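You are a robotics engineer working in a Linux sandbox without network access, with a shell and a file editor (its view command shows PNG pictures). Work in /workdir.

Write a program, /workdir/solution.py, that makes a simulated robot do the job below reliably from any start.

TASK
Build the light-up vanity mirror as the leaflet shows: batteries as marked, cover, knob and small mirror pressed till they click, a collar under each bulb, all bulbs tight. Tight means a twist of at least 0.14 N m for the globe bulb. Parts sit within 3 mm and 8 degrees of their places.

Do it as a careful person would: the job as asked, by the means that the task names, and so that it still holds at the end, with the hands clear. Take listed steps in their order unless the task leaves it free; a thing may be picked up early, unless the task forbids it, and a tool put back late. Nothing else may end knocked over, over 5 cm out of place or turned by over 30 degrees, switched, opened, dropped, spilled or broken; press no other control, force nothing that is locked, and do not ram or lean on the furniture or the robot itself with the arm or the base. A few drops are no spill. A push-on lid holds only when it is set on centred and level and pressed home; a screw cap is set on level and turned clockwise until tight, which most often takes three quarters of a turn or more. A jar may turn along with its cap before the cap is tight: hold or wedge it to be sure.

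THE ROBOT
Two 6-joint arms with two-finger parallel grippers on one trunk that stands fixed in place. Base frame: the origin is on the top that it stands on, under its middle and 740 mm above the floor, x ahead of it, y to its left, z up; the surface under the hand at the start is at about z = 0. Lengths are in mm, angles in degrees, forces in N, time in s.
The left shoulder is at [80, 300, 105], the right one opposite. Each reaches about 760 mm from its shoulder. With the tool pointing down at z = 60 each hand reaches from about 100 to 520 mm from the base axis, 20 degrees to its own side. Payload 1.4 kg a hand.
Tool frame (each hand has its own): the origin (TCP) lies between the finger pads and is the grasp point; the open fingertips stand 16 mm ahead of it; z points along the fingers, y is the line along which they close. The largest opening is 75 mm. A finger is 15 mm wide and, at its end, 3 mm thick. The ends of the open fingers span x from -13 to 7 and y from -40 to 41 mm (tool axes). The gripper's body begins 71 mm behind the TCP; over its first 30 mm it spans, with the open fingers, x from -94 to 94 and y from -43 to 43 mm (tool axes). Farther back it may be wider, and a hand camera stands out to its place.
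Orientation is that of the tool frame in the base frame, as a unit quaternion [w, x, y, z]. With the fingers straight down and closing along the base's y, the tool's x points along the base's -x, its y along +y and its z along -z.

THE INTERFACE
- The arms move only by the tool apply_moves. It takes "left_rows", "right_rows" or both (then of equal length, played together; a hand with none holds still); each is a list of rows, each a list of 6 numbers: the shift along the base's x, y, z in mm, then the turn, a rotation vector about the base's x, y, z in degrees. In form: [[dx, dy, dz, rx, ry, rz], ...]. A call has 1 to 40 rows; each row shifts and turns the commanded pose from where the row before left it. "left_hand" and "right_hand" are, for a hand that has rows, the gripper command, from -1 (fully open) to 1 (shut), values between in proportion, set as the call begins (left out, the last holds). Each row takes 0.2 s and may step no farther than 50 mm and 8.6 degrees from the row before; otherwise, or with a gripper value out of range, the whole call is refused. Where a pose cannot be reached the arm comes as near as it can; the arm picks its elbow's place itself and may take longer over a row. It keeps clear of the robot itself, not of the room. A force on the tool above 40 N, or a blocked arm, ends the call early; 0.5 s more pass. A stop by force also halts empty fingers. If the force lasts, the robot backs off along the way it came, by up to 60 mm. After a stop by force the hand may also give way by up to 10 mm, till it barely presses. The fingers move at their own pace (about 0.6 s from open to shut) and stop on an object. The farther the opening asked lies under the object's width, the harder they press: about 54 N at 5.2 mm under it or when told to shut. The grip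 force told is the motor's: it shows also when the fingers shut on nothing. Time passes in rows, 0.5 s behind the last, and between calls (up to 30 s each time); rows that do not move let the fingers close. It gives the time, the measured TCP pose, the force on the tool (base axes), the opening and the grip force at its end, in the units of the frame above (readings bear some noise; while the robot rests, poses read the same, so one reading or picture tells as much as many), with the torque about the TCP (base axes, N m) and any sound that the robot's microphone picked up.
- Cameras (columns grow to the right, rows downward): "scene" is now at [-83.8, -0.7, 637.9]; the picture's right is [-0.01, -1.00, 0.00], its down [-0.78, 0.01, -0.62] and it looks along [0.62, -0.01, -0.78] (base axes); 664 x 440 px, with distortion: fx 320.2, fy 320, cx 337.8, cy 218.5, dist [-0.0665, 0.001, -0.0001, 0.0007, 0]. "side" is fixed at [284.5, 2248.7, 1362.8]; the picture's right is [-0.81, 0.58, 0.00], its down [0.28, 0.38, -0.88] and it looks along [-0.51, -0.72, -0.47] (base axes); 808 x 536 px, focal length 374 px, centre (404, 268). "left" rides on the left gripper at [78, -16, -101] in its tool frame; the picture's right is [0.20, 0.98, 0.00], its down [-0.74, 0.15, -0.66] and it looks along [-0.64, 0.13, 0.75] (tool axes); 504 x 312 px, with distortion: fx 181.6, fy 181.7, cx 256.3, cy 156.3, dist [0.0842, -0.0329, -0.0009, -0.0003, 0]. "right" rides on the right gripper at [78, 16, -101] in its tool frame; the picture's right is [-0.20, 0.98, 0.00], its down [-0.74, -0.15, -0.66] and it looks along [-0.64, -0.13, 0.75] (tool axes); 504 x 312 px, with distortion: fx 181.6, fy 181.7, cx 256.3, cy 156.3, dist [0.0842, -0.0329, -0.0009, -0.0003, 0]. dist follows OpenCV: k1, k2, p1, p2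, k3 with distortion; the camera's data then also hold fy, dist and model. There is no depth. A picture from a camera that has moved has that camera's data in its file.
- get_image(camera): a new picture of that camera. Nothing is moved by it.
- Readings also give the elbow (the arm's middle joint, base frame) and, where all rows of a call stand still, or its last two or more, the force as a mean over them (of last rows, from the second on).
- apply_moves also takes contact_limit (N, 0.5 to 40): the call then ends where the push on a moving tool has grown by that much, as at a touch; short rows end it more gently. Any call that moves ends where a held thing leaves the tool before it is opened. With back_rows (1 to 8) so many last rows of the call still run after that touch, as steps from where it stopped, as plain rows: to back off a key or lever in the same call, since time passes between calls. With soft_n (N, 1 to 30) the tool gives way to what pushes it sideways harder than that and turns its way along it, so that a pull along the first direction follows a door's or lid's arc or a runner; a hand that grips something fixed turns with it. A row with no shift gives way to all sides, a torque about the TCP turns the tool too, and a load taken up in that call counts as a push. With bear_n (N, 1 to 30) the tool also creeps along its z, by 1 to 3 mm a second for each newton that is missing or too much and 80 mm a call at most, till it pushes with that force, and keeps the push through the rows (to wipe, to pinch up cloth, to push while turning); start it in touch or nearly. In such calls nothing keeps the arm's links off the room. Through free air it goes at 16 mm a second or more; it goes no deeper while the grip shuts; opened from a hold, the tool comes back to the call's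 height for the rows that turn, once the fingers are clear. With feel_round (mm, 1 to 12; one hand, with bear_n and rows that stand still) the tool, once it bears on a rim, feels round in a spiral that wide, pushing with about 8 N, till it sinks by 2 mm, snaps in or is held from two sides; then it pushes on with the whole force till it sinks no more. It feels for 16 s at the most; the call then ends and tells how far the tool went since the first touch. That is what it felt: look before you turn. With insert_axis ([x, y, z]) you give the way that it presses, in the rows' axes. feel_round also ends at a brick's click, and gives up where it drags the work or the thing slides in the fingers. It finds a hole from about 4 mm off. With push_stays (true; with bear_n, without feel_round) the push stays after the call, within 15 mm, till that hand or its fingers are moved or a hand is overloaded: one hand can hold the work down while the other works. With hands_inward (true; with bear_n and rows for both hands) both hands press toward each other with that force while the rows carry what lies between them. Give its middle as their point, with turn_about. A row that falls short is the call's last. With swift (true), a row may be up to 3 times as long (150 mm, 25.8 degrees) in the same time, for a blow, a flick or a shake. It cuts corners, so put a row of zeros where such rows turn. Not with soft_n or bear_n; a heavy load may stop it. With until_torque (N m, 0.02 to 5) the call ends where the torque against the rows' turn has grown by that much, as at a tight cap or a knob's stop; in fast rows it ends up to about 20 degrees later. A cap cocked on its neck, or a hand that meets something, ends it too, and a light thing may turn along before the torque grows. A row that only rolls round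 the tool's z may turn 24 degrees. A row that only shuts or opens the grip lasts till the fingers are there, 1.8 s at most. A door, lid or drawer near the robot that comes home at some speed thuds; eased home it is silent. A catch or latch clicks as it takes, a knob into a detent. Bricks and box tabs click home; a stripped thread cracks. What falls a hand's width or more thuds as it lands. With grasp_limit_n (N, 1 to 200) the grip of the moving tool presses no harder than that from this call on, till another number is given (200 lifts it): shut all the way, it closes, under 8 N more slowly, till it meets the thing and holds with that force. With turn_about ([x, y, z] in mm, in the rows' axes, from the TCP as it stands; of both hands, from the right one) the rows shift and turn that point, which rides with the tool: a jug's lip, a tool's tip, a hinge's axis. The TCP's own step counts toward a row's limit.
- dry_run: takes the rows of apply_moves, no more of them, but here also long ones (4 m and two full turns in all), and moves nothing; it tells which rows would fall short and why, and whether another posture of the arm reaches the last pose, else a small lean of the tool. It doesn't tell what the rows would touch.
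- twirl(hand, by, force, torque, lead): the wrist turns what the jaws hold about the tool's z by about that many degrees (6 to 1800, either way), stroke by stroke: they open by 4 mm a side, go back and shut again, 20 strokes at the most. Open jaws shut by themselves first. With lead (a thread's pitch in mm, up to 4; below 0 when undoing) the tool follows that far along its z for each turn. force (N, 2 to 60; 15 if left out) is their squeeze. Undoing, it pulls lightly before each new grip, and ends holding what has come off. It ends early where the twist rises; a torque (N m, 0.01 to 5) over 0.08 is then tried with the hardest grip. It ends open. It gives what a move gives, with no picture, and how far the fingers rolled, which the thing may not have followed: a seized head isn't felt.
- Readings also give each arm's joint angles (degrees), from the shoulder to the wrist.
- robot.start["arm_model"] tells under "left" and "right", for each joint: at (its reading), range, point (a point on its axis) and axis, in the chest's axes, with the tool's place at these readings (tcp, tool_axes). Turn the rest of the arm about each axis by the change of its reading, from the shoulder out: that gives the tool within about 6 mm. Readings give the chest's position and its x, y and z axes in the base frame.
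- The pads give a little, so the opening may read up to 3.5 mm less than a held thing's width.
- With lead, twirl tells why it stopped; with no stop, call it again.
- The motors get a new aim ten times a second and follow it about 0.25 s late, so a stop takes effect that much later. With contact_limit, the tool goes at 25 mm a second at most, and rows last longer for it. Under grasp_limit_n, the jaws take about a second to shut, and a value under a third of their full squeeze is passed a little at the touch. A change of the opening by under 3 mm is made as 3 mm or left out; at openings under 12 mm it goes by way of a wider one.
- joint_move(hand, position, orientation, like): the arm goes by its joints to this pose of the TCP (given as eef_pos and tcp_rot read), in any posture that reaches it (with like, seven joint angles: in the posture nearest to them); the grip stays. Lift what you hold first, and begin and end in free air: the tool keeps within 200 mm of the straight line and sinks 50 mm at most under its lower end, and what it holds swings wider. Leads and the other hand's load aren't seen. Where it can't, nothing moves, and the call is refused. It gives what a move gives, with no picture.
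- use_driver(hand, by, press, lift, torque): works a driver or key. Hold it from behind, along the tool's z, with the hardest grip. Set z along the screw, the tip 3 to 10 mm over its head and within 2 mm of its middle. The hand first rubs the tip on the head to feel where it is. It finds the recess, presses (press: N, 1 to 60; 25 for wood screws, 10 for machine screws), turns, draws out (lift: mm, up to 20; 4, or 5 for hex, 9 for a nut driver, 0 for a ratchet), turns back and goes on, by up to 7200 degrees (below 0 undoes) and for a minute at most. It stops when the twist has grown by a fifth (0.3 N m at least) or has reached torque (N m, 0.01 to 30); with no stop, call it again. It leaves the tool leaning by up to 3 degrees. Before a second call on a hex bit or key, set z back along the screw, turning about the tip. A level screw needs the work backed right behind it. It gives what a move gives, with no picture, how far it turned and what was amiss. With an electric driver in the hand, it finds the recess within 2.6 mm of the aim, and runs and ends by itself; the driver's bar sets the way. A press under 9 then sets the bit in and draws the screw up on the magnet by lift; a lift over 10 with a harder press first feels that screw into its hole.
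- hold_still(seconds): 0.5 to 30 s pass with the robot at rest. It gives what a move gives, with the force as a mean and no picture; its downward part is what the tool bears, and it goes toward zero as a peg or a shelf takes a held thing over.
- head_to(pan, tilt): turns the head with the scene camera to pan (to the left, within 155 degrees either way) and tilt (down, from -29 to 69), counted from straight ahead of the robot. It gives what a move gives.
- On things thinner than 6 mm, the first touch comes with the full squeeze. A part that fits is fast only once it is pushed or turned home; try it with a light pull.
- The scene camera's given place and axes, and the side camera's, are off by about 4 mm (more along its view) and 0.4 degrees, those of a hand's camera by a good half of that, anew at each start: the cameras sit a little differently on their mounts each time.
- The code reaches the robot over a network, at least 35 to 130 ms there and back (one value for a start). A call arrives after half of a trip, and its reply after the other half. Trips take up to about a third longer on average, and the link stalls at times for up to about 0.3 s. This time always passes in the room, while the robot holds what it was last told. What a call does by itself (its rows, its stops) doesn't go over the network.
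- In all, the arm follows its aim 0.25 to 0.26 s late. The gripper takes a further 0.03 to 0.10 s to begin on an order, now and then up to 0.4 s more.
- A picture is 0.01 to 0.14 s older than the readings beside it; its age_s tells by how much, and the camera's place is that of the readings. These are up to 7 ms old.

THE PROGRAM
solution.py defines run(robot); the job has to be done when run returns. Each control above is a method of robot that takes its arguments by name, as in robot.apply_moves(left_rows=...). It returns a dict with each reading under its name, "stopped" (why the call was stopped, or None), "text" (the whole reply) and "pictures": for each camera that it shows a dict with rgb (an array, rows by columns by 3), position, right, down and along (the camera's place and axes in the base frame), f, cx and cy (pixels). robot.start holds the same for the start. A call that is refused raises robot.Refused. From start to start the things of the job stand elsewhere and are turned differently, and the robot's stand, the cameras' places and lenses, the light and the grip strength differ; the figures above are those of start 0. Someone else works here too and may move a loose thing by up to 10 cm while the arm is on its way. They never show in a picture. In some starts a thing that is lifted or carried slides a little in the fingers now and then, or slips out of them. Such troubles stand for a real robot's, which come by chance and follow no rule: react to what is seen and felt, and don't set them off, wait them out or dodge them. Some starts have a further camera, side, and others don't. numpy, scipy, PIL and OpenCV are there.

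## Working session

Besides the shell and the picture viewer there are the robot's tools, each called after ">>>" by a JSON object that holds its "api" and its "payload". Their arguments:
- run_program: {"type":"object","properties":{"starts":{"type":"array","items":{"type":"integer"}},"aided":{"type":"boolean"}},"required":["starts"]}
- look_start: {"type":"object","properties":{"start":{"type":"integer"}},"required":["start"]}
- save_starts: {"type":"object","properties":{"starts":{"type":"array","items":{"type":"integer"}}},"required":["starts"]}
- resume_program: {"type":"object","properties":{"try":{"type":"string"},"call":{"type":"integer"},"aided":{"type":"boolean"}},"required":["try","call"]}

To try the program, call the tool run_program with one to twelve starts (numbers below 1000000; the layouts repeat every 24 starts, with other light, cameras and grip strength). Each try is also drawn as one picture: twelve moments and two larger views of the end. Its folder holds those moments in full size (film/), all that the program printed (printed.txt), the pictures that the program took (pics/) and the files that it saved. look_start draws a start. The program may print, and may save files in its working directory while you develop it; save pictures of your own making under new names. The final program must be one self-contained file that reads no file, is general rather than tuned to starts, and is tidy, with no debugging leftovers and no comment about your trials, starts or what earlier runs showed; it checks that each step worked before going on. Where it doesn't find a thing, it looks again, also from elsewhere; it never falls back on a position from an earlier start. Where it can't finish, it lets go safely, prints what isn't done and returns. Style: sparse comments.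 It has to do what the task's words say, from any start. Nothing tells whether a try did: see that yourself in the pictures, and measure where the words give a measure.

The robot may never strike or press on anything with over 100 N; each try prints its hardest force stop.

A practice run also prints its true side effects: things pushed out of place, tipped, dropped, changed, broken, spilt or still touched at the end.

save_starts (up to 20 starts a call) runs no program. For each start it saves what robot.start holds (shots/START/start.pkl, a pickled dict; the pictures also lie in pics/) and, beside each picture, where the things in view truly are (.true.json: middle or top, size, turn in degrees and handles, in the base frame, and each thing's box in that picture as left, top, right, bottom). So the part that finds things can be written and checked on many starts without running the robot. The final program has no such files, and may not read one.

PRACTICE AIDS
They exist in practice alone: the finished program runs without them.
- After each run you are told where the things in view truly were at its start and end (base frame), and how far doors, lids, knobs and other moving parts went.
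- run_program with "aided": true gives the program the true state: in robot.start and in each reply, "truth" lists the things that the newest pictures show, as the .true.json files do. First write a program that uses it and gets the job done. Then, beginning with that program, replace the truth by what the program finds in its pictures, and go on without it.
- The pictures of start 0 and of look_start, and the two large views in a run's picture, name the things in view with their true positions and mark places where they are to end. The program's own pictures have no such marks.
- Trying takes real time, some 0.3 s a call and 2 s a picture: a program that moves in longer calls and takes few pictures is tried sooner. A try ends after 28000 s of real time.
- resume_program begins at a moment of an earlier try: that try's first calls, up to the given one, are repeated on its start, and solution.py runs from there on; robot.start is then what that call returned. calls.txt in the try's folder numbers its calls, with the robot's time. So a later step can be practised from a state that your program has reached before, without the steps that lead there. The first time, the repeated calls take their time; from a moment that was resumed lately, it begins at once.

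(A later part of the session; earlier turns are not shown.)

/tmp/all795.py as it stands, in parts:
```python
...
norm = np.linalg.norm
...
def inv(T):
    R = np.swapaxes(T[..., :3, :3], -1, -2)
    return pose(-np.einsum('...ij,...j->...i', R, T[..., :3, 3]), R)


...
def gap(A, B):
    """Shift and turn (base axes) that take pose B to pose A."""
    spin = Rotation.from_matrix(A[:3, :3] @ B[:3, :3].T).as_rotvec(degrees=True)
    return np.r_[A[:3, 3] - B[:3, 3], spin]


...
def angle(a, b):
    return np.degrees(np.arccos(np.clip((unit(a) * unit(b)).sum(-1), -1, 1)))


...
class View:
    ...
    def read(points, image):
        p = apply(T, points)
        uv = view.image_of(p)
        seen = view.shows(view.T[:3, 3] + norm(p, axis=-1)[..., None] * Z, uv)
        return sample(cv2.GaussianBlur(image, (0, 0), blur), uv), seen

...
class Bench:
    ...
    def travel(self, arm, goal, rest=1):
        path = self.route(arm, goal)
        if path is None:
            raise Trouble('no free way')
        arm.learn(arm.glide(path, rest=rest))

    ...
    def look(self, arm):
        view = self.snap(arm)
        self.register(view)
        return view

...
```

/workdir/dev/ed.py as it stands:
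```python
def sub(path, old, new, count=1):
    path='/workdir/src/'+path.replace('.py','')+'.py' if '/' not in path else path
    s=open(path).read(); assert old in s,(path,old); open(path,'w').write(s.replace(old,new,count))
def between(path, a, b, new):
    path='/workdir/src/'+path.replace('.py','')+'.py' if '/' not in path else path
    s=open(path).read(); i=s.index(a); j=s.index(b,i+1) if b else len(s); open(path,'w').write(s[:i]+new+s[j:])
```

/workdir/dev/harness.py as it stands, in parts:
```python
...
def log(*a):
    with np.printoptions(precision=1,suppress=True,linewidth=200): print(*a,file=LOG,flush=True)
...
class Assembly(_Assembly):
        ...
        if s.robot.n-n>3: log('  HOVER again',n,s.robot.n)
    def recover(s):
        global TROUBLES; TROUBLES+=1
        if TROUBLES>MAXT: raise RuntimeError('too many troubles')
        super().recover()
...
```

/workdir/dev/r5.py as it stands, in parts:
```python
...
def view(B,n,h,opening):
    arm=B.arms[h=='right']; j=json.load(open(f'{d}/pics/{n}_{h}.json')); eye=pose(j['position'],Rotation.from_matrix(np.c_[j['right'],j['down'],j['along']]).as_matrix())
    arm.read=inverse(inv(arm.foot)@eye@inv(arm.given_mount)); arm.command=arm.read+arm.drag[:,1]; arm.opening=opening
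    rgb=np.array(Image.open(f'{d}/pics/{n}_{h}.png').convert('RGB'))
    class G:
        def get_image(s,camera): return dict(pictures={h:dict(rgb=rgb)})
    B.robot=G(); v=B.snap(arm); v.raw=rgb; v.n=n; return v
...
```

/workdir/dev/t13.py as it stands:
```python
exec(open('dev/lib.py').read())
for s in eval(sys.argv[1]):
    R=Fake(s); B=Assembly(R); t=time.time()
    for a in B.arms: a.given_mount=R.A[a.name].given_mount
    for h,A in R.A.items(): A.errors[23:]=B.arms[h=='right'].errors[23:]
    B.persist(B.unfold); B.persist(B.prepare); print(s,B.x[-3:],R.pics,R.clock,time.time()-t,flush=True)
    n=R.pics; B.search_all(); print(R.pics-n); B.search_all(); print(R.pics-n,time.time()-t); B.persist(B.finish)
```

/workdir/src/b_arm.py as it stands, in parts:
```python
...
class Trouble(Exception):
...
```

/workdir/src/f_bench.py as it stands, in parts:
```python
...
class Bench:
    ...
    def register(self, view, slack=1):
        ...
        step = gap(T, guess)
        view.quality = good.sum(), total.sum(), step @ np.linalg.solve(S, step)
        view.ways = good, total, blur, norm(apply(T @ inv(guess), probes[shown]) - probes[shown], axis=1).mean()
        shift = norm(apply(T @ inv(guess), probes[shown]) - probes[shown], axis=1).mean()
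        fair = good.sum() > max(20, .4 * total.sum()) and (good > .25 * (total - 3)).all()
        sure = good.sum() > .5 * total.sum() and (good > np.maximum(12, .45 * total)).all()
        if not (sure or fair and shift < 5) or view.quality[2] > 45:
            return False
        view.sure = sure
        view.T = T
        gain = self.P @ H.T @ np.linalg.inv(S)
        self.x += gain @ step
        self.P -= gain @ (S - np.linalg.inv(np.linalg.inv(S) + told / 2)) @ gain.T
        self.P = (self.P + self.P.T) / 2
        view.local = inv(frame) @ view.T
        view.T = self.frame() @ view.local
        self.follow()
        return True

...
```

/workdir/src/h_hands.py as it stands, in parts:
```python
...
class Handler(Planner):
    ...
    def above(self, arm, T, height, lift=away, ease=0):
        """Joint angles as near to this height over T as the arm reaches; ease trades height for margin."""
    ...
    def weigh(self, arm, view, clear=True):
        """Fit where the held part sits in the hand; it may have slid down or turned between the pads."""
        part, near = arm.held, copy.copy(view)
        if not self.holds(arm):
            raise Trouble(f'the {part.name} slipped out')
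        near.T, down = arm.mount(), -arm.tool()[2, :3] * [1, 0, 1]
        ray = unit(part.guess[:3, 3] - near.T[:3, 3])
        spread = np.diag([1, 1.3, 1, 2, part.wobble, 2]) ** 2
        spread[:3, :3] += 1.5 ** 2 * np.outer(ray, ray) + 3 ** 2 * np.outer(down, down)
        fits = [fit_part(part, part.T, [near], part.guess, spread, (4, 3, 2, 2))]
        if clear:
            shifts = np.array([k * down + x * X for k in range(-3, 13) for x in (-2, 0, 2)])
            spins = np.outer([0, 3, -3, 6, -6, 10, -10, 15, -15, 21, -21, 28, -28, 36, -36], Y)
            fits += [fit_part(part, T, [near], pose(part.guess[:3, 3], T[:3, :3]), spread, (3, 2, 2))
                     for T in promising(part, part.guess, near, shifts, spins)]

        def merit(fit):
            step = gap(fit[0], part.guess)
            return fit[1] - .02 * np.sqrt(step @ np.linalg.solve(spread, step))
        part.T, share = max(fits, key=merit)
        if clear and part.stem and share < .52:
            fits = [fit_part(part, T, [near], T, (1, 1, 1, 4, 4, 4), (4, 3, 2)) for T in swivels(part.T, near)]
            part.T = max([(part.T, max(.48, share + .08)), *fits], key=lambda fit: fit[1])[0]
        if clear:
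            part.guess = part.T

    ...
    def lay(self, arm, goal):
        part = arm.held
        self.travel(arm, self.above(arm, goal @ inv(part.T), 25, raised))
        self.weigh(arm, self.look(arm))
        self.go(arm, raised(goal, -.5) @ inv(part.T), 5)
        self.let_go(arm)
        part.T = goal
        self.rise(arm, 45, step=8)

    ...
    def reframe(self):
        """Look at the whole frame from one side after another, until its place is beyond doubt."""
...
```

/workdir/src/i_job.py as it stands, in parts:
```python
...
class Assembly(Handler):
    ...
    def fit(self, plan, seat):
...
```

View /workdir/v/a.png

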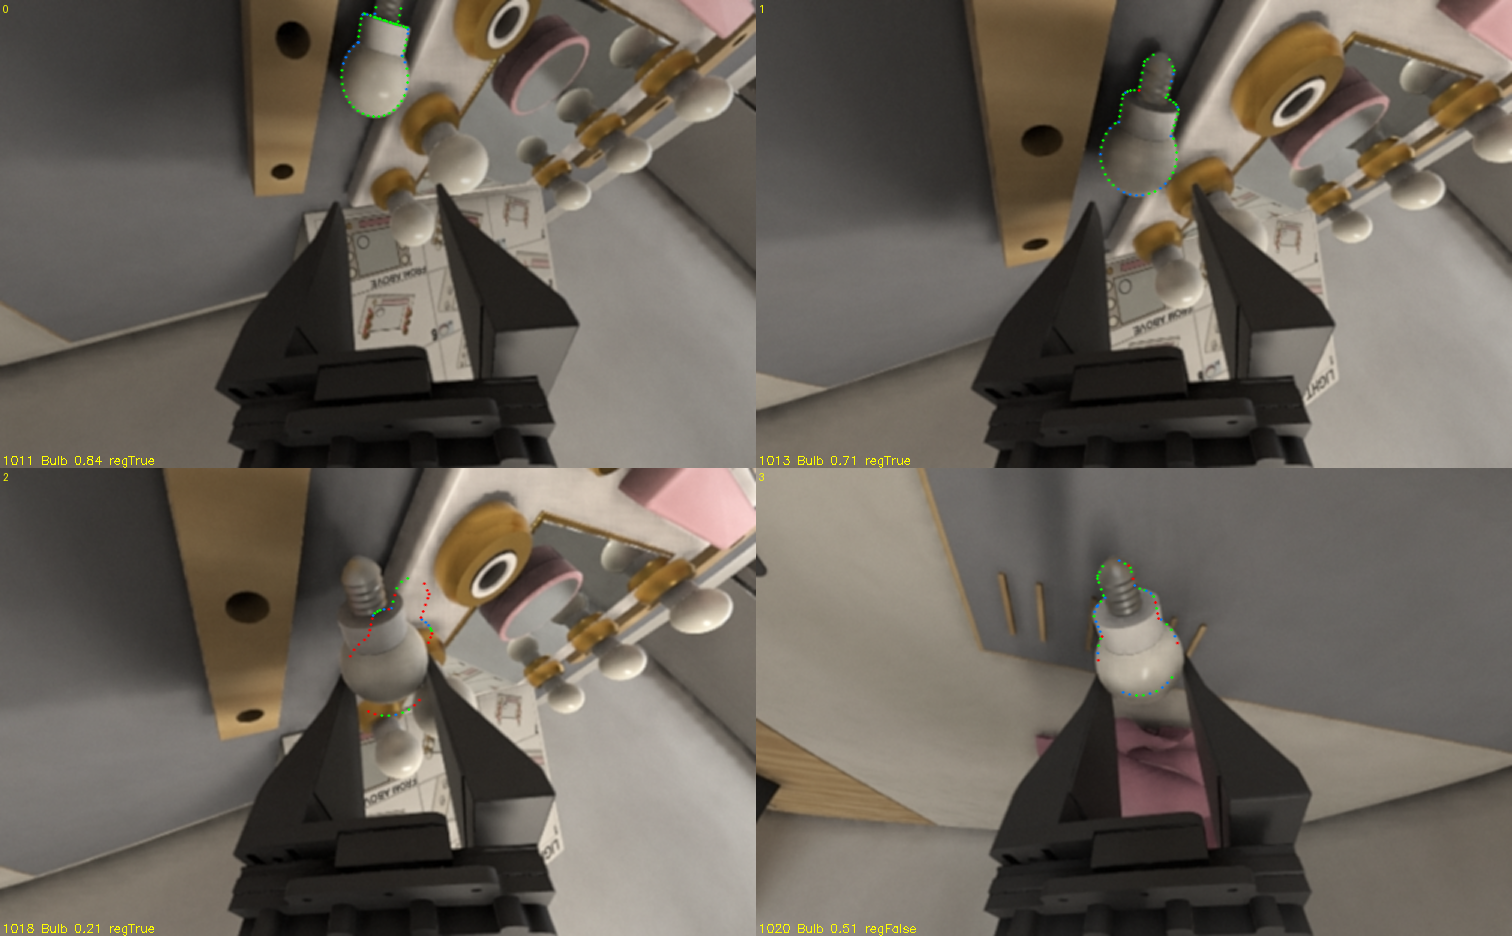

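```bash
cd /workdir; python - <<'E'
exec(open('/workdir/dev/ed.py').read())
sub('h_hands','''            part.T = max([(part.T, max(.48, share + .08)), *fits], key=lambda fit: fit[1])[0]
''','''            fits = [fit for fit in fits if fit[1] > max(.48, share + .08)] or [(part.T, share)]
            part.T = max(fits, key=lambda fit: fit[1] - .001 * angle(fit[0][:3, 2], part.guess[:3, 2]))[0]
''')
sub('h_hands','''        self.travel(arm, self.above(arm, goal @ inv(part.T), 25, raised))
        self.weigh(arm, self.look(arm))
''','''        tool = goal @ inv(part.T)
        self.travel(arm, self.above(arm, tool, 25, raised))
        part.origin = goal, tool
        self.weigh(arm, self.look(arm))
        if norm(gap(tool @ part.T, goal)[3:]) > 30:
            raise Trouble(f'the {part.name} has turned in the fingers')
''')
E
cat dev/w1.py | head -30; python dev/w1.py src | tail -12;  python dev/w1.py dev/src_035 | tail -12
```

```text
import sys
exec(open('dev/lib.py').read().replace("src/[a-z]",sys.argv[1]+"/[a-z]"))
import re
rng=np.random.default_rng(0); res=[]; ims=[]
for path in ['34/7','34/11','34/18','34/20','30/13','29/17']:
    p='runs/%03d_start%s'%(int(path.split('/')[0]),path.split('/')[1]); txt=open(p+'/log.txt').read()
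    ns=[int(m) for m in re.findall(r'weigh (\d+)',txt)]; ns+=[n+2 for n in ns]+[n+3 for n in ns]
    D,B,V=load(path,lambda d:d['n'] in ns and d['held']=='bulb' and d['fits'] and d['fits'][0][0]=='Bulb'); out=[]
    for n,v in V.items():
        arm=v.arm; arm.read=v.state[0]; arm.command=arm.read.copy(); arm.opening=39
        T=arm.mount()@v.fits[0][1]; r=[]
        for k in (0,1):
            part=Bulb(T@turn(Z,rng.uniform(0,360))@turn(Y,k*rng.uniform(20,50))); part.guess=part.T; part.grasp=Grasp(0,0,40,60); arm.held=part
            B.weigh(arm,v); r.append(angle(part.T[:3,2],T[:3,2]))
            if not k and r[0]>9: v.T=arm.mount(); ims.append(draw(v,marks_of(v,part),3,crop=(centre(part),170),text=path+' '+str(n)))
        res.append(r+[v.fits[0][2]])
        if r[0]>6: out.append('%d s%.2f %.0f %.0f'%(n,v.fits[0][2],*r))
    print(path,len(V),' | '.join(out))
A=np.array(res); print((A[:,:2]<6).mean(0),len(A),np.percentile(A[:,2],[5,25,50]))
mont(ims,'v/a.png',4,1)
34/7 24 
34/11 21 1244 s0.37 9 8
34/18 20 
34/20 26 1033 s0.25 24 23 | 1225 s0.43 128 125
30/13 22 656 s0.38 7 7 | 658 s0.46 9 22
29/17 24 1069 s0.85 8 8 | 1194 s0.43 13 13 | 1196 s0.48 14 14
[0.94 0.53] 137 [0.44 0.56 0.67]
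34/7 24 
34/11 21 1244 s0.37 9 8
34/18 20 
34/20 26 1033 s0.25 24 23 | 1225 s0.43 128 125
30/13 22 656 s0.38 7 7 | 658 s0.46 9 22
29/17 24 1069 s0.85 8 8 | 1194 s0.43 13 13 | 1196 s0.48 14 14
[0.94 0.53] 137 [0.44 0.56 0.67]
```

```bash
cd /workdir; sed -i '/view.ways = good/d' src/f_bench.py; python - <<'E'
exec(open('/workdir/dev/ed.py').read())
sub('f_bench','''        view.sure = sure
        view.T = T
''','''        view.T, view.sure = T, sure
''')
sub('/workdir/dev/harness.py','''    def recover(s):''','''    def reframe(s):
        n=s.robot.n; b=s.x[-3:].copy()
        try: super().reframe()
        finally:
            if s.robot.n-n>3 or norm((s.x[-3:]-b)[:2])>2: log('  REFRAME',n,s.robot.n,s.x[-3:]-b,VIEWS[-1].sure,np.array(VIEWS[-1].quality))
    def recover(s):''')
E
python dev/t13.py "[18,2]" 2>&1 | tail -8; dev/mk.sh "MAXT=25"
```

```text
18 [296.79 521.11   0.3 ] 24 139.39999999999998 7.698822975158691
10
25 17.8023521900177
2 [ 339.86 -225.17    0.23] 27 151.80000000000004 8.626461267471313
15
37 22.381922245025635
```

>>> {"api": "run_program", "payload": {"starts": [58,60,62,63], "aided": true}}

```text
start 58: the program ran to its end; ended at 1945 s after 966 calls; force stops 0; side effects: none; picture: runs/036_start58/film.png
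truly, at the start (base frame, mm): bulb collar middle [335.0, 388.0, 17.0], turned -90.0 degrees; bulb collar middle [398.0, 405.0, 17.0], turned -80.0 degrees; bulb collar middle [335.0, -248.0, 17.0], turned -90.0 degrees; bulb collar middle [468.0, -182.0, 17.0], turned -82.0 degrees; globe bulb middle [499.0, 342.0, 25.0], turned -15.0 degrees; globe bulb middle [519.0, 413.0, 25.0], turned -70.0 degrees; globe bulb middle [335.0, -170.0, 44.0], turned -90.0 degrees; globe bulb middle [446.0, -357.0, 25.0], turned -98.0 degrees; battery middle [327.0, -422.0, 7.0], turned -5.0 degrees; battery cover middle [325.0, 473.0, 18.0], turned 5.0 degrees; magnifying mirror middle [494.0, -259.0, 15.0], turned 104.0 degrees; mirror frame middle [345.0, 70.0, 29.0], turned -90.0 degrees; craft board middle [450.0, 70.0, 15.0], turned -90.0 degrees; pink pyjama shorts middle [376.0, -534.0, 34.0], its own corners (two of the hem, then the upper outer ends) [[386.0, -488.0, 1.0], [257.0, -497.0, 1.0], [258.0, -601.0, 5.0], [406.0, -627.0, 2.0]], the middle of its top edge [300.0, -554.0, 1.0], 18% lying open; leaflet middle [594.0, 70.0, 141.0], turned -90.0 degrees
truly, at the end (base frame, mm): bulb collar middle [300.0, -68.0, 39.0], turned 31.0 degrees; globe bulb middle [300.0, -68.0, 65.0], turned -139.0 degrees; battery cover middle [245.0, 102.0, 40.0], turned -90.0 degrees; dimmer knob middle [245.0, -45.0, 39.0], turned 81.0 degrees; pink pyjama shorts middle [376.0, -533.0, 33.0], its own corners (two of the hem, then the upper outer ends) [[386.0, -488.0, 1.0], [257.0, -497.0, 1.0], [258.0, -601.0, 5.0], [406.0, -627.0, 2.0]], the middle of its top edge [300.0, -554.0, 1.0], 18% lying open; mirror frame middle [345.0, 70.0, 29.0], turned -90.0 degrees
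trying again: the collar is gone
the mirror is built

start 60: the program ran to its end; ended at 2098 s after 1032 calls; force stops 0; side effects: none; picture: runs/036_start60/film.png
truly, at the start (base frame, mm): bulb collar middle [141.0, 467.0, 15.0], turned -155.0 degrees; bulb collar middle [251.0, 575.0, 14.0], turned 150.0 degrees; bulb collar middle [428.0, 510.0, 17.0], turned -64.0 degrees; bulb collar middle [370.0, -198.0, 17.0], turned -90.0 degrees; globe bulb middle [205.0, 415.0, 25.0], turned 175.0 degrees; globe bulb middle [363.0, 665.0, 16.0], turned -116.0 degrees; globe bulb middle [428.0, -142.0, 25.0], turned -9.0 degrees; globe bulb middle [472.0, -153.0, 25.0], turned 160.0 degrees; battery middle [321.0, -368.0, 7.0], turned 180.0 degrees; battery middle [287.0, -360.0, 7.0], turned 43.0 degrees; battery cover middle [285.0, 513.0, 18.0], turned 0.0 degrees; dimmer knob middle [337.0, -304.0, 16.0], turned -20.0 degrees; magnifying mirror middle [452.0, -277.0, 15.0], turned -150.0 degrees; pink pyjama shorts middle [326.0, -484.0, 34.0], its own corners (two of the hem, then the upper outer ends) [[336.0, -438.0, 1.0], [207.0, -447.0, 1.0], [208.0, -551.0, 5.0], [356.0, -577.0, 2.0]], the middle of its top edge [250.0, -504.0, 1.0], 18% lying open; mirror frame middle [295.0, 120.0, 29.0], turned -90.0 degrees; craft board middle [400.0, 120.0, 15.0], turned -90.0 degrees
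truly, at the end (base frame, mm): bulb collar middle [249.0, -18.0, 39.0], turned 124.0 degrees; bulb collar middle [391.0, 257.0, 39.0], turned 173.0 degrees; bulb collar middle [320.0, 257.0, 39.0], turned -91.0 degrees; bulb collar middle [320.0, -18.0, 39.0], turned -28.0 degrees; globe bulb middle [321.0, 258.0, 65.0], turned 112.0 degrees; globe bulb middle [250.0, -18.0, 65.0], turned 130.0 degrees; globe bulb middle [392.0, 258.0, 65.0], turned -93.0 degrees; globe bulb middle [392.0, -18.0, 65.0], turned -158.0 degrees; globe bulb middle [321.0, -18.0, 65.0], turned -151.0 degrees; battery cover middle [195.0, 152.0, 40.0], turned -90.0 degrees; magnifying mirror middle [273.0, 58.0, 40.0], turned -92.0 degrees; pink pyjama shorts middle [326.0, -484.0, 33.0], its own corners (two of the hem, then the upper outer ends) [[336.0, -438.0, 1.0], [207.0, -447.0, 1.0], [207.0, -551.0, 5.0], [356.0, -577.0, 2.0]], the middle of its top edge [250.0, -504.0, 1.0], 18% lying open; mirror frame middle [295.0, 120.0, 29.0], turned -90.0 degrees; craft board middle [400.0, 120.0, 15.0], turned -90.0 degrees
trying again: no knob was in sight
trying again: the collar lies otherwise
trying again: the bulb lies otherwise
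the mirror is built

start 62: the program ran to its end; ended at 2157 s after 1074 calls; force stops 0; side effects: none; picture: runs/036_start62/film.png
truly, at the start (base frame, mm): bulb collar middle [270.0, 408.0, 17.0], turned 96.0 degrees; bulb collar middle [367.0, 574.0, 14.0], turned 21.0 degrees; bulb collar middle [494.0, 495.0, 17.0], turned -171.0 degrees; bulb collar middle [372.0, -219.0, 17.0], turned -3.0 degrees; bulb collar middle [497.0, -204.0, 17.0], turned -163.0 degrees; globe bulb middle [175.0, 424.0, 16.0], turned 105.0 degrees; globe bulb middle [388.0, 451.0, 25.0], turned -148.0 degrees; globe bulb middle [379.0, -80.0, 25.0], turned -28.0 degrees; globe bulb middle [519.0, -122.0, 25.0], turned 100.0 degrees; battery middle [358.0, -161.0, 15.0], turned -176.0 degrees; battery middle [374.0, -300.0, 15.0], turned 87.0 degrees; battery cover middle [335.0, 513.0, 18.0], turned 0.0 degrees; dimmer knob middle [307.0, -366.0, 8.0], turned 8.0 degrees; magnifying mirror middle [437.0, -314.0, 15.0], turned 25.0 degrees; pink pyjama shorts middle [376.0, -484.0, 34.0], its own corners (two of the hem, then the upper outer ends) [[386.0, -438.0, 1.0], [257.0, -447.0, 1.0], [258.0, -551.0, 5.0], [406.0, -577.0, 2.0]], the middle of its top edge [300.0, -504.0, 1.0], 18% lying open; mirror frame middle [345.0, 120.0, 29.0], turned -90.0 degrees
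truly, at the end (base frame, mm): bulb collar middle [299.0, -18.0, 39.0], turned 21.0 degrees; globe bulb middle [299.0, -17.0, 65.0], turned -123.0 degrees; battery cover middle [245.0, 153.0, 40.0], turned -90.0 degrees; dimmer knob middle [244.0, 6.0, 39.0], turned 59.0 degrees; pink pyjama shorts middle [376.0, -483.0, 33.0], its own corners (two of the hem, then the upper outer ends) [[386.0, -438.0, 1.0], [257.0, -447.0, 1.0], [258.0, -551.0, 5.0], [406.0, -577.0, 2.0]], the middle of its top edge [300.0, -504.0, 1.0], 18% lying open; mirror frame middle [345.0, 120.0, 29.0], turned -90.0 degrees; craft board middle [450.0, 120.0, 15.0], turned -90.0 degrees
trying again: no collar was in sight
trying again: no bulb was in sight
the mirror is built

start 63: the program ran to its end; ended at 2102 s after 1048 calls; force stops 0; side effects: none; picture: runs/036_start63/film.png
truly, at the start (base frame, mm): bulb collar middle [237.0, 588.0, 17.0], turned -49.0 degrees; bulb collar middle [320.0, 499.0, 17.0], turned -130.0 degrees; bulb collar middle [453.0, 448.0, 17.0], turned 178.0 degrees; bulb collar middle [382.0, -228.0, 17.0], turned -125.0 degrees; bulb collar middle [316.0, -154.0, 17.0], turned -164.0 degrees; bulb collar middle [490.0, -86.0, 17.0], turned 143.0 degrees; globe bulb middle [133.0, 453.0, 17.0], turned 157.0 degrees; globe bulb middle [518.0, 431.0, 25.0], turned 107.0 degrees; globe bulb middle [483.0, 564.0, 25.0], turned -69.0 degrees; globe bulb middle [201.0, -82.0, 25.0], turned -91.0 degrees; globe bulb middle [285.0, -26.0, 32.0], turned -65.0 degrees; globe bulb middle [387.0, -32.0, 25.0], turned 28.0 degrees; battery middle [235.0, -223.0, 15.0], turned -90.0 degrees; battery middle [356.0, -307.0, 7.0], turned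 35.0 degrees; battery middle [232.0, -320.0, 7.0], turned 109.0 degrees; battery cover middle [407.0, 587.0, 18.0], turned -85.0 degrees
truly, at the end (base frame, mm): bulb collar middle [440.0, 310.0, 39.0], turned 146.0 degrees; bulb collar middle [438.0, 35.0, 39.0], turned -176.0 degrees; bulb collar middle [296.0, 36.0, 39.0], turned 178.0 degrees; bulb collar middle [367.0, 35.0, 39.0], turned -81.0 degrees; bulb collar middle [369.0, 311.0, 39.0], turned 179.0 degrees; bulb collar middle [298.0, 312.0, 39.0], turned -68.0 degrees; globe bulb middle [441.0, 310.0, 65.0], turned 122.0 degrees; globe bulb middle [370.0, 311.0, 65.0], turned 109.0 degrees; globe bulb middle [368.0, 35.0, 65.0], turned -148.0 degrees; globe bulb middle [299.0, 312.0, 65.0], turned 169.0 degrees; globe bulb middle [439.0, 34.0, 65.0], turned -73.0 degrees; globe bulb middle [297.0, 36.0, 65.0], turned -74.0 degrees; battery cover middle [243.0, 206.0, 40.0], turned 89.0 degrees; dimmer knob middle [242.0, 59.0, 39.0], turned 145.0 degrees; magnifying mirror middle [320.0, 111.0, 40.0], turned 33.0 degrees; pink pyjama shorts middle [376.0, -434.0, 34.0], its own corners (two of the hem, then the upper outer ends) [[386.0, -388.0, 1.0], [257.0, -397.0, 1.0], [258.0, -501.0, 5.0], [406.0, -527.0, 2.0]], the middle of its top edge [300.0, -454.0, 1.0], 18% lying open
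the mirror is built
```

```bash
cd /workdir; ls src dev runs | head -150; wc -l src/*.py; cat dev/mk.sh; cat dev/brief.sh
```

```text
dev:
b10.py
b11.py
b5.py
b6.py
b7.py
b8.py
b9.py
ba.py
base0.py
brief.sh
c1.py
c2.py
c3.py
c4.py
c5.py
c6.py
c7.py
c8.py
c9.py
e1.py
e2.py
e3.py
e4.py
e5.py
ed.py
err.py
err2.py
err3.py
err4.py
f1.py
f2.py
fake.py
geo0.py
h1.py
harness.py
kin0.py
l1.py
lib.py
lib0.py
mk.sh
mont.py
n1.py
n2.py
n3.py
ov.py
p1.py
p2.py
p3.py
p4.py
probe1.py
r1.py
r10.py
r11.py
r2.py
r3.py
r4.py
r5.py
r6.py
r7.py
r8.py
r9.py
seg.sh
show.py
src_034
src_035
src_old
t1.py
t10.py
t13.py
t2.py
t3.py
t4.py
t5.py
t6.py
t7.py
t8.py
t9.py
vis0.py
w1.py
w2.py
x1.py
x2.py
x3.py
x4.py
x5.py
x6.py
x7.py
x8.py
y1.py
y2.py

runs:
003_start0
004_start0
005_start21
006_start0
006_start21
006_start4
006_start5
007_start0
008_start10
009_start0
009_start21
009_start5
010_start2
010_start7
011_start18
011_start2
011_start5
012_start5
013_start5
014_start5
015_start5
016_start5
017_start5
018_start5
019_start5
020_start5
021_start5
022_start5
023_start0
023_start2
023_start5
023_start6
024_start0
025_start0
026_start0
027_start0
028_start1
028_start13
028_start17
028_start21
028_start3
028_start4
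028_start8
028_start9
029_start17
029_start3
029_start32
029_start33
030_start13
030_start18
030_start23
031_start23
032_start23
033_start23
034_start11
034_start18
034_start20
   140 src/a_geom.py
   166 src/b_arm.py
   145 src/c_room.py
   224 src/d_sight.py
   163 src/e_parts.py
   142 src/e_pfind.py
   328 src/f_bench.py
   102 src/f_find.py
   153 src/g_plan.py
   366 src/h_hands.py
   182 src/i_job.py
  2111 total
#!/bin/bash
# mk.sh [extra python line]
cd /workdir; cat src/[a-z]_*.py dev/harness.py > solution.py; [ -n "$1" ] && echo "$1" >> solution.py; python -c "import ast;ast.parse(open('solution.py').read())"
#!/bin/bash
# brief.sh dir : log without routine lines
grep -v -E '^    (peck|go)|^  sight|heard.: .snap|^  File|^    [a-z~^]|^  press clicked|confirm [0-9]+ True' $1/log.txt | sed -E 's/ \[\[.*//; s/ +/ /g' | cut -c1-${2:-170}
```

```bash
cd /workdir; cat src/a_geom.py src/b_arm.py src/c_room.py
```

```text
import collections
import contextlib
import copy
import itertools

import cv2
import numpy as np
from scipy.spatial.transform import Rotation

X, Y, Z = np.eye(3)
norm = np.linalg.norm


# ---------------------------------------------------------------- geometry

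def unit(v):
    return v / np.maximum(norm(v, axis=-1, keepdims=True), 1e-9)


def pose(p=(0, 0, 0), R=np.eye(3)):
    p, R = np.asarray(p, float), np.asarray(R, float)
    T = np.zeros(np.broadcast_shapes(p.shape[:-1], R.shape[:-2]) + (4, 4))
    T[..., :3, :3], T[..., :3, 3], T[..., 3, 3] = R, p, 1
    return T


def turn(axis, degrees):
    v = np.radians(np.asarray(degrees, float))[..., None] * np.asarray(axis, float)
    R = Rotation.from_rotvec(v.reshape(-1, 3)).as_matrix()
    return pose(R=R.reshape(v.shape[:-1] + (3, 3)))


def inv(T):
    R = np.swapaxes(T[..., :3, :3], -1, -2)
    return pose(-np.einsum('...ij,...j->...i', R, T[..., :3, 3]), R)


def apply(T, points):
    return np.asarray(points, float) @ np.swapaxes(T[..., :3, :3], -1, -2) + T[..., None, :3, 3]


def gap(A, B):
    """Shift and turn (base axes) that take pose B to pose A."""
    spin = Rotation.from_matrix(A[:3, :3] @ B[:3, :3].T).as_rotvec(degrees=True)
    return np.r_[A[:3, 3] - B[:3, 3], spin]


def moved(T, step):
    return pose(T[:3, 3] + step[..., :3], turn(step[..., 3:], 1)[..., :3, :3] @ T[:3, :3])


def raised(T, height):
    return pose(np.multiply.outer(height, Z)) @ T


def angle(a, b):
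    return np.degrees(np.arccos(np.clip((unit(a) * unit(b)).sum(-1), -1, 1)))


def heading(v):
    return np.degrees(np.arctan2(v[..., 1], v[..., 0]))


def wrap(degrees):
    return (degrees + 180) % 360 - 180


def circle(count):
    a = np.arange(count) * 2 * np.pi / count
    return np.c_[np.cos(a), np.sin(a), 0 * a]


def along(p, axis):
    """A pose at p whose z is the given axis."""
    z = unit(np.asarray(axis, float))
    y = unit(np.cross(z, X if abs(z[2]) > .9 else Z))
    return pose(p, np.c_[np.cross(y, z), y, z])


# -------------------------------------------------------------- kinematics

CHAIN = [((0, 0, 0), Z), ((20, 0, 105), Y), ((0, 0, 264), Y), ((245, 0, 60), Y),
         ((74, 0, 0), Z), ((0, 0, 0), X)]
AXES = np.array([axis for _, axis in CHAIN])
FLANGE = pose((166.3, 0, -44), [[0, 0, 1], [0, 1, 0], [-1, 0, 0]])
LOW = np.array([-145, -88, -70, -88, -88, -118.])
HIGH = np.array([145, 118, 85, 88, 88, 118.])
MASSES = [(1, 1.47, (0, 0, 132)), (2, .98, (122, 0, 30)), (3, .47, (37, 0, 0)),
          (4, .4, (40, 0, 0)), (5, .75, (71, 0, -4))]


def links(a):
    """Frames of the six joints and of the tool, in the arm's own base."""
    a = np.asarray(a, float)
    T, frames = np.eye(4), []
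    for i, (offset, axis) in enumerate(CHAIN):
        T = T @ pose(offset) @ turn(axis, a[..., i])
        frames.append(T)
    return np.stack(frames + [T @ FLANGE], -3)


def forward(a):
    return links(a)[..., 6, :, :]


def inverse(T):
    """Joint angles for tool poses; NaN where the arm is too short."""
    T = T @ inv(FLANGE)
    w = T[..., :3, 3]
    a1 = heading(w)
    M = (turn(Z, -a1) @ T)[..., :3, :3]
    pitch = np.arctan2(-M[..., 2, 0], M[..., 0, 0]) % (2 * np.pi)
    pitch = np.where(pitch > 1.25 * np.pi, pitch - 2 * np.pi, pitch)
    a5 = np.arcsin(np.clip(M[..., 1, 0], -1, 1))
    a6 = np.arctan2(-M[..., 1, 2], M[..., 1, 1])
    r = np.hypot(w[..., 0], w[..., 1]) - 20 - 74 * np.cos(pitch)
    h = w[..., 2] - 105 + 74 * np.sin(pitch)
    upper, fore = 264, np.hypot(245, 60)
    c = (r * r + h * h - upper ** 2 - fore ** 2) / (2 * upper * fore)
    bend = np.arccos(np.where(abs(c) <= 1, c, np.nan))
    a2 = np.arctan2(r, h) - np.arctan2(fore * np.sin(bend), upper + fore * np.cos(bend))
    a3 = bend - np.arctan2(245, 60)
    return np.stack([a1, *np.degrees([a2, a3, pitch - a2 - a3, a5, a6])], -1)


def jacobian(a):
    """Tool shift (mm) and turn (degrees) for a degree of each joint."""
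    F = links(a)
    axes = np.einsum('kij,kj->ki', F[:6, :3, :3], AXES)
    return np.vstack([np.radians(np.cross(axes, F[6, :3, 3] - F[:6, :3, 3])).T, axes.T])


def weight_torque(a):
    F = links(a)
    axes = np.einsum('kij,kj->ki', F[:6, :3, :3], AXES)
    torque = np.zeros(6)
    for link, mass, centre in MASSES:
        lever = apply(F[link], [centre]) - F[:link + 1, :3, 3]
        torque[:link + 1] += mass * 9.81e-3 * (np.cross(lever, -Z) * axes[:link + 1]).sum(1)
    return torque


# -------------------------------------------------------------------- arms

STIFFNESS = np.radians([80, 80, 80, 10, 10, 10])
FRICTION = np.array([.26, .22, .22, .5, .4, .4])
HOME = np.array([0, -25, 5, 70, 0, 0.])
# Joint offsets, compliance, backlash, base shift, base tilt, camera shift, camera turn.
ERROR_MEAN = np.r_[[0] * 6, [.05] * 3, [.23] * 3, [.14] * 6, 0, 0, 0, 0, -.7, [0] * 6]
ERROR_SD = np.r_[[1.5] * 6, [.022] * 3, [.05] * 3, [.045] * 6, 8, 3, 2, .25, .45, [2] * 3, [.18] * 3]


def stretch(a):
    """From 0 to 1 as the elbow straightens, where the readings grow less reliable."""
    return np.maximum(0, -32 - a[..., 2]) / 44


class Trouble(Exception):
    pass


class Arm:
    """One arm. Angles and poses are true ones, corrected by the estimated errors."""

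    def __init__(self, robot, name, errors):
        self.robot, self.name, self.errors = robot, name, errors
        side = 1 if name == 'right' else -1
        self.signs = np.array([side, 1, 1, 1, -side, side])
        model, chest = robot.start['arm_model'][name], robot.start['chest position']
        self.foot = pose(np.add(model['point'][0], chest) * [1, 1, 0])
        shot = robot.start['pictures'][name]
        eye = pose(shot['position'], Rotation.from_matrix(
            np.c_[shot['right'], shot['down'], shot['along']]).as_matrix())
        self.lens = [shot[k] for k in ('f', 'fy', 'cx', 'cy', 'dist')]
        self.size, self.white = shot['rgb'].shape[:2], np.full(3, 200, np.float32)
        self.home = HOME - [25 * side, 0, 0, 0, 0, 0]
        self.held, self.fix, self.bias, self.clicked = None, np.eye(4), np.zeros(3), False
        self.drag = np.c_[FRICTION, np.zeros(6)]
        self.drag_doubt = np.tile(np.diag([.12, .25]) ** 2, (6, 1, 1))
        self.take(robot.start)
        self.command = self.read.copy()
        self.given_mount = inv(self.foot @ forward(self.read)) @ eye

    def take(self, reply):
        self.reply = reply
        get = lambda key: np.array(reply[f'{self.name}_{key}'], float)
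        a = (get('joint angles')[[0, 1, 3, 4, 5, 6]] - [0, 0, 90, 0, 90, 0]) * self.signs
        T = pose(get('eef_pos'), Rotation.from_quat(np.roll(get('tcp_rot'), -1)).as_matrix())
        J = jacobian(a)
        self.read = a + np.linalg.solve(J.T @ J + np.eye(6), J.T @ gap(T, self.foot @ forward(a)))
        self.opening = float(get('opening'))
        heard = str(reply.get('heard'))
        self.clicked = 'snap' in heard or 'click' in heard or self.clicked and 'pop' not in heard

    def twist(self, torque, errors):
        slack = np.tanh(torque / [.33, .33, .33, .11, .11, .11])
        return errors[:6] + errors[6:12] * torque + errors[12:18] * slack

    def base(self, errors=None):
        errors = self.errors if errors is None else errors
        return moved(self.foot, np.r_[errors[18:23], 0])

    def mount(self, errors=None):
        errors = self.errors if errors is None else errors
        return moved(self.given_mount, errors[23:29])

    def state(self):
        """Read angles and the torque that the joints carry."""
        return self.read, weight_torque(self.read + self.errors[:6]) - self.effort()

    def effort(self):
        """The motors' torque beyond the weight. A stretched elbow strays from its command unloaded."""
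        lead = self.command - self.read - self.drag[:, 1]
        stray = (lead[2] - np.clip(lead[2], -.5, .5)) * (self.read[2] < -30)
        return STIFFNESS * (lead - stray * np.array([0, -.49, 1, -.51, 0, 0]))

    def angles(self):
        read, torque = self.state()
        return read + self.twist(torque, self.errors)

    def tool(self, a=None):
        return self.base() @ forward(self.angles() if a is None else a)

    def camera(self, state, errors):
        a = state[0] + self.twist(state[1], errors)
        return self.base(errors) @ forward(a) @ self.mount(errors)

    def solve(self, T):
        return inverse(inv(self.base()) @ T)

    def margin(self, a):
        read = a - self.errors[:6]
        return np.nan_to_num(np.minimum(read - LOW, HIGH - read).min(-1), nan=-99)

    def aim(self, a, lead=0, push=None):
        """The command that holds the joints at a against friction and an outer force."""
        effort = STIFFNESS * lead
        if push is not None:
            effort = effort + np.degrees(jacobian(a)[:3].T @ push) / 1000
        command = a - self.twist(weight_torque(a) - effort, self.errors) + effort / STIFFNESS + self.drag[:, 1]
        return np.clip(command, LOW + .3, HIGH - .3)

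    def send(self, commands, **options):
        rows = []
        for command in commands:
            row = gap(forward(command), forward(self.command))
            parts = int(max(norm(row[:3]) / 49.5, norm(row[3:]) / 8.5)) + 1
            rows += [(row / parts).tolist()] * parts
            self.command = command
        for i in range(0, len(rows), 40):
            self.take(self.robot.apply_moves(**{f'{self.name}_rows': rows[i:i + 40]}, **options))
            if self.reply['stopped'] or any('out of reach' in key for key in self.reply):
                self.command = self.read.copy()
                if self.reply['stopped'] or abs(np.array(rows)).max() > 1e-3:
                    raise Trouble(f'the {self.name} arm was stopped: {self.reply["stopped"] or "out of reach"}')
                self.resync()

    def resync(self):
        """Set the commanded pose anew; rows only shift it, and a stop of either arm alters it."""
        T = self.foot @ forward(self.command)
        with contextlib.suppress(self.robot.Refused):
            self.take(self.robot.joint_move(
                hand=self.name, position=T[:3, 3].tolist(), like=list(self.reply[f'{self.name}_joint angles']),
                orientation=np.roll(Rotation.from_matrix(T[:3, :3]).as_quat(), 1).tolist()))

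    def friction(self, a):
        return self.drag[:, 0] + .05 * abs(weight_torque(a))

    def learn(self, motion):
        """Update each moving joint's friction and sag from how far it trails in free air."""
        surprise = self.effort() / STIFFNESS - np.sign(motion[-1]) * self.friction(self.read)
        self.drag[:, 1] *= .97
        steady = (abs(motion[-1]) > .06) & (abs(motion[-3:].sum(0)) > .7)
        for j in np.flatnonzero(steady & (abs(surprise) < .9) & (self.read[2] > -35)):
            h, P = np.array([np.sign(motion[-1, j]), 1]), self.drag_doubt[j] + np.diag([.01, .03]) ** 2
            gain = P @ h / (h @ P @ h + .14 ** 2)
            self.drag[j] += gain * surprise[j]
            self.drag_doubt[j] = P - np.outer(gain, h @ P)

    def glide(self, route, step=32, spin=7, push=None, rest=0, **options):
        """Pass through joint angles, slowing at the end and leading the friction."""
        route = np.vstack([self.angles(), route])
        T = forward(route)
        sizes = [max(norm(g[:3]) / step, norm(g[3:]) / spin, abs(d).max() / spin)
                 for g, d in zip(map(gap, T[1:], T), np.diff(route, axis=0))]
        marks = np.r_[0, np.cumsum(np.maximum(sizes, 1e-6))]
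        total = marks[-1]
        count = int(np.ceil(total + (2 if total > 2 else 0)))
        while True:
            speed = np.minimum(np.minimum(np.arange(count) + .8, np.arange(count, 0, -1) - .5), 2.2)
            at = np.cumsum(speed) / speed.sum() * total
            path = np.array([np.interp(at, marks, column) for column in route.T]).T
            motion = np.diff(np.vstack([route[0], path]), axis=0)
            leads = self.friction(path[-1]) * np.clip(motion / .03, -1, 1)
            commands = [self.aim(a, lead, push) for a, lead in zip(path, leads)]
            T = forward([self.command] + commands)
            if all(norm(g[:3]) < 49 and norm(g[3:]) < 8.5 for g in map(gap, T[1:], T)):
                self.send(commands + commands[-1:] * rest, **options)
                return motion
            count += 1 + count // 8

    def straight(self, T, start=None):
        start = self.tool() if start is None else start
        g = gap(T, start)
        count = int(max(norm(g[:3]) / 12, norm(g[3:]) / 5)) + 1
        return self.solve(np.array([moved(start, g * k / count) for k in range(1, count + 1)]))


# ------------------------------------------------------- shapes and clearance

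class Solid:
    """A box, or with two sizes an upright cylinder, rounded outward by pad."""

    def __init__(self, T, half, pad=0, floor=False, profile=None):
        self.T, self.half, self.pad, self.floor = T, np.array(half, float), pad, floor
        self.reach, self.profile = norm(self.half) + pad, profile

    def distance(self, points):
        p = (points - self.T[:3, 3]) @ self.T[:3, :3]
        if len(self.half) == 2:
            p = np.stack([np.hypot(p[..., 0], p[..., 1]), p[..., 2]], -1)
        q = abs(p) - self.half
        return norm(np.maximum(q, 0), axis=-1) + np.minimum(q.max(-1), 0) - self.pad

    def outline(self, eye):
        """Points, tangents and outward normals of the silhouette seen from eye."""
        e = (eye - self.T[:3, 3]) @ self.T[:3, :3]
        if not self.half.any():
            out, k = circle(36) @ along(e, e)[:3, :3].T, self.pad / norm(e)
            rows = [(self.pad * (k * unit(e) + np.sqrt(1 - k * k) * out), np.cross(out, unit(e)), out)]
        elif len(self.half) == 2:
            rows, out = [], circle(int(self.half[0] + 14))
            corners = np.vstack([self.profile[0] * [0, 1], self.profile, self.profile[-1] * [0, 1]])
            normals = unit(np.diff(corners, axis=0)[:, ::-1] * [1, -1])
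            for (r, z), (r2, z2), n, m in zip(corners[1:], corners[2:], normals, normals[1:]):
                sight = np.c_[out @ e - r, np.full(len(out), e[2] - z)]
                o = out[((sight @ n > 0) != (sight @ m > 0)) & (r > 3)]
                rows.append((r * o + z * Z, np.cross(o, Z), unit((n + m)[0] * o + (n + m)[1] * Z)))
                lean = m[0] * r - m[1] * (e[2] - z)
                for s in (1, -1) if abs(lean) < m[0] * norm(e[:2]) else ():
                    o = turn(Z, heading(e) + s * np.degrees(np.arccos(lean / m[0] / norm(e[:2]))))[:3, 0]
                    run, count = (r2 - r) * o + (z2 - z) * Z, int(abs(z2 - z) / 3) + 1
                    p = r * o + z * Z + np.outer((np.arange(count) + .5) / count, run)
                    rows.append((p, 0 * p + unit(run), 0 * p + m[0] * o + m[1] * Z))
        else:
            rows = []
            for (i, j, k), s, t in itertools.product(((0, 1, 2), (1, 2, 0), (2, 0, 1)), (1, -1), (1, -1)):
                if (s * e[j] > self.half[j]) != (t * e[k] > self.half[k]):
                    out, run = s * np.eye(3)[j] + t * np.eye(3)[k], np.eye(3)[i]
                    p = out * self.half + np.linspace(-run, run, int(self.half[i] / 4) + 4) * (self.half[i] - 2)
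                    n = unit(np.cross(run, e - out * self.half))
                    n *= np.sign(n @ out)
                    rows.append((p + self.pad * n, 0 * p + run, 0 * p + n))
        p, tangents, outward = map(np.vstack, zip(*rows))
        return apply(self.T, p), tangents @ self.T[:3, :3].T, outward @ self.T[:3, :3].T


def lathed(*profile, T=np.eye(4)):
    """A round solid from its radii and heights, bottom first."""
    profile = np.array(profile, float)
    middle = (profile[0, 1] + profile[-1, 1]) / 2
    return Solid(T @ pose(middle * Z), (profile[:, 0].max(), profile[-1, 1] - middle), profile=profile - [0, middle])


def beads(a, b, radius, count):
    return np.c_[np.linspace(a, b, count), np.full(count, radius)]


def finger_balls():
    rows = []
    for z, thick, count in ((14, 2, 3), (9, 2.6, 4), (2, 3.6, 5), (-7, 5.5, 6), (-17, 9, 6),
                            (-29, 14, 5), (-43, 20, 4), (-58, 24, 5)):
        r, back = max(2, thick / 2), np.interp(z, [-55, -40, 16], [-94, -58, -3])
        rows.append(beads((7 - r, thick / 2, z), (back + r, thick / 2, z), r, count))
    return np.vstack(rows)


FINGER = finger_balls()
PALM = np.vstack([beads((-78, y, -80), (-8, y, -80), 17, 3) for y in (-26, 0, 26)]
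                 + [beads((-44, 0, -115), (-44, 0, -165), 32, 2)])


def hand_balls(arm, opening):
    side = FINGER + [0, opening / 2, 0, 0]
    lens = arm.given_mount[:3, 3] - 20 * arm.given_mount[:3, 2]
    return np.vstack([side, side * [1, -1, 1, 1], PALM, np.r_[lens, 19]])


def carried(T, balls):
    centres = apply(T, balls[:, :3])
    return np.concatenate([centres, np.broadcast_to(balls[:, 3:], centres.shape[:-1] + (1,))], -1)


LINK_BALLS = [(1, beads((0, 0, 150), (0, 0, 264), 44, 3)), (2, beads((30, 0, 55), (245, 0, 60), 40, 5)),
              (3, beads((20, 0, 0), (74, 0, 65), 40, 2))]


def body_balls(arm, a, hand):
    F = arm.base() @ links(a)
    return np.concatenate([carried(F[..., i, :, :], b) for i, b in LINK_BALLS + [(6, hand)]], -2)


def inner_room(a, hand):
    """How much nearer the hand may come to the arm's own upper link."""
    F = links(a)
    p = apply(inv(F[..., 1, :, :]) @ F[..., 6, :, :], hand[:, :3])
    p[..., 2] -= np.clip(p[..., 2], 0, 264)
    return (norm(p, axis=-1) - hand[:, 3]).min(-1) - 48


def clearance(balls, solids, table=True):
    """The least distance, for each set of balls, from the table and the solids."""
    centres, radii = balls[..., :3], balls[..., 3]
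    least = np.minimum(centres[..., 2] - radii, 45) if table else np.full(radii.shape, 45.)
    for solid in solids:
        near = ((centres - solid.T[:3, 3]) ** 2).sum(-1) < (solid.reach + radii + least) ** 2
        least[near] = np.minimum(least[near], solid.distance(centres[near]) - radii[near])
    return least.min(-1)


# ------------------------------------------------- the kit, in the frame's axes

BOARD_TOP, RACK_TOP, FRAME_TOP, SOCKET_TOP = 8, 29, 30, 50
SOCKETS = [(x, y) for x in (97, 26, -45) for y in (138, -138)]
RACK_HOLES = [(x, y) for x in (-95, -10, 75) for y in (240, -240)]
BAYS = [(-100, y) for y in (-28, 32, 92)]
PEG, SHAFT, HOLDER = (-22, -62), (-100, -115), (-100, 32)
THREAD, TIGHT = 1080, .14


def frame_solids(frame):
    return ([Solid(frame @ pose((0, 0, 19)), (131, 170, 11), floor=True),
             Solid(frame @ pose((26.4, 0, 30)), (94, 108, 2.3), floor=True),
             Solid(frame @ pose((*PEG, 36)), (5, 6)), Solid(frame @ pose((*SHAFT, 35)), (3, 5))]
            + [Solid(frame @ pose((-100, y, 35)), (10.5, 12, 6)) for y in (-58, 2, 62, 122)]
            + [Solid(frame @ pose((*xy, 40)), (12, 10)) for xy in SOCKETS])


def board_solids(board):
    leaflet = board @ pose((248, 0, 140)) @ turn(Y, 36.1)
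    return ([Solid(board @ pose((105, 0, 4)), (250, 440, 4), floor=True),
             Solid(leaflet @ pose((60, 0, 0)), (61, 211, 165)),
             Solid(board @ pose((880, 0, 0)), (500, 2000, 2000))]
            + [Solid(board @ pose((-10, y, 18.5)), (111, 18, 10.5)) for y in (240, -240)])


def support(board, frame, points):
    """The height of what a thing at these points would rest on."""
    b, f = abs(apply(inv(board @ pose((105, 0, 0))), points)), abs(apply(inv(frame), points))
    height = np.where((b[..., 0] < 250) & (b[..., 1] < 440), BOARD_TOP, 0.)
    return np.where((f[..., 0] < 131) & (f[..., 1] < 170), FRAME_TOP, height)
```

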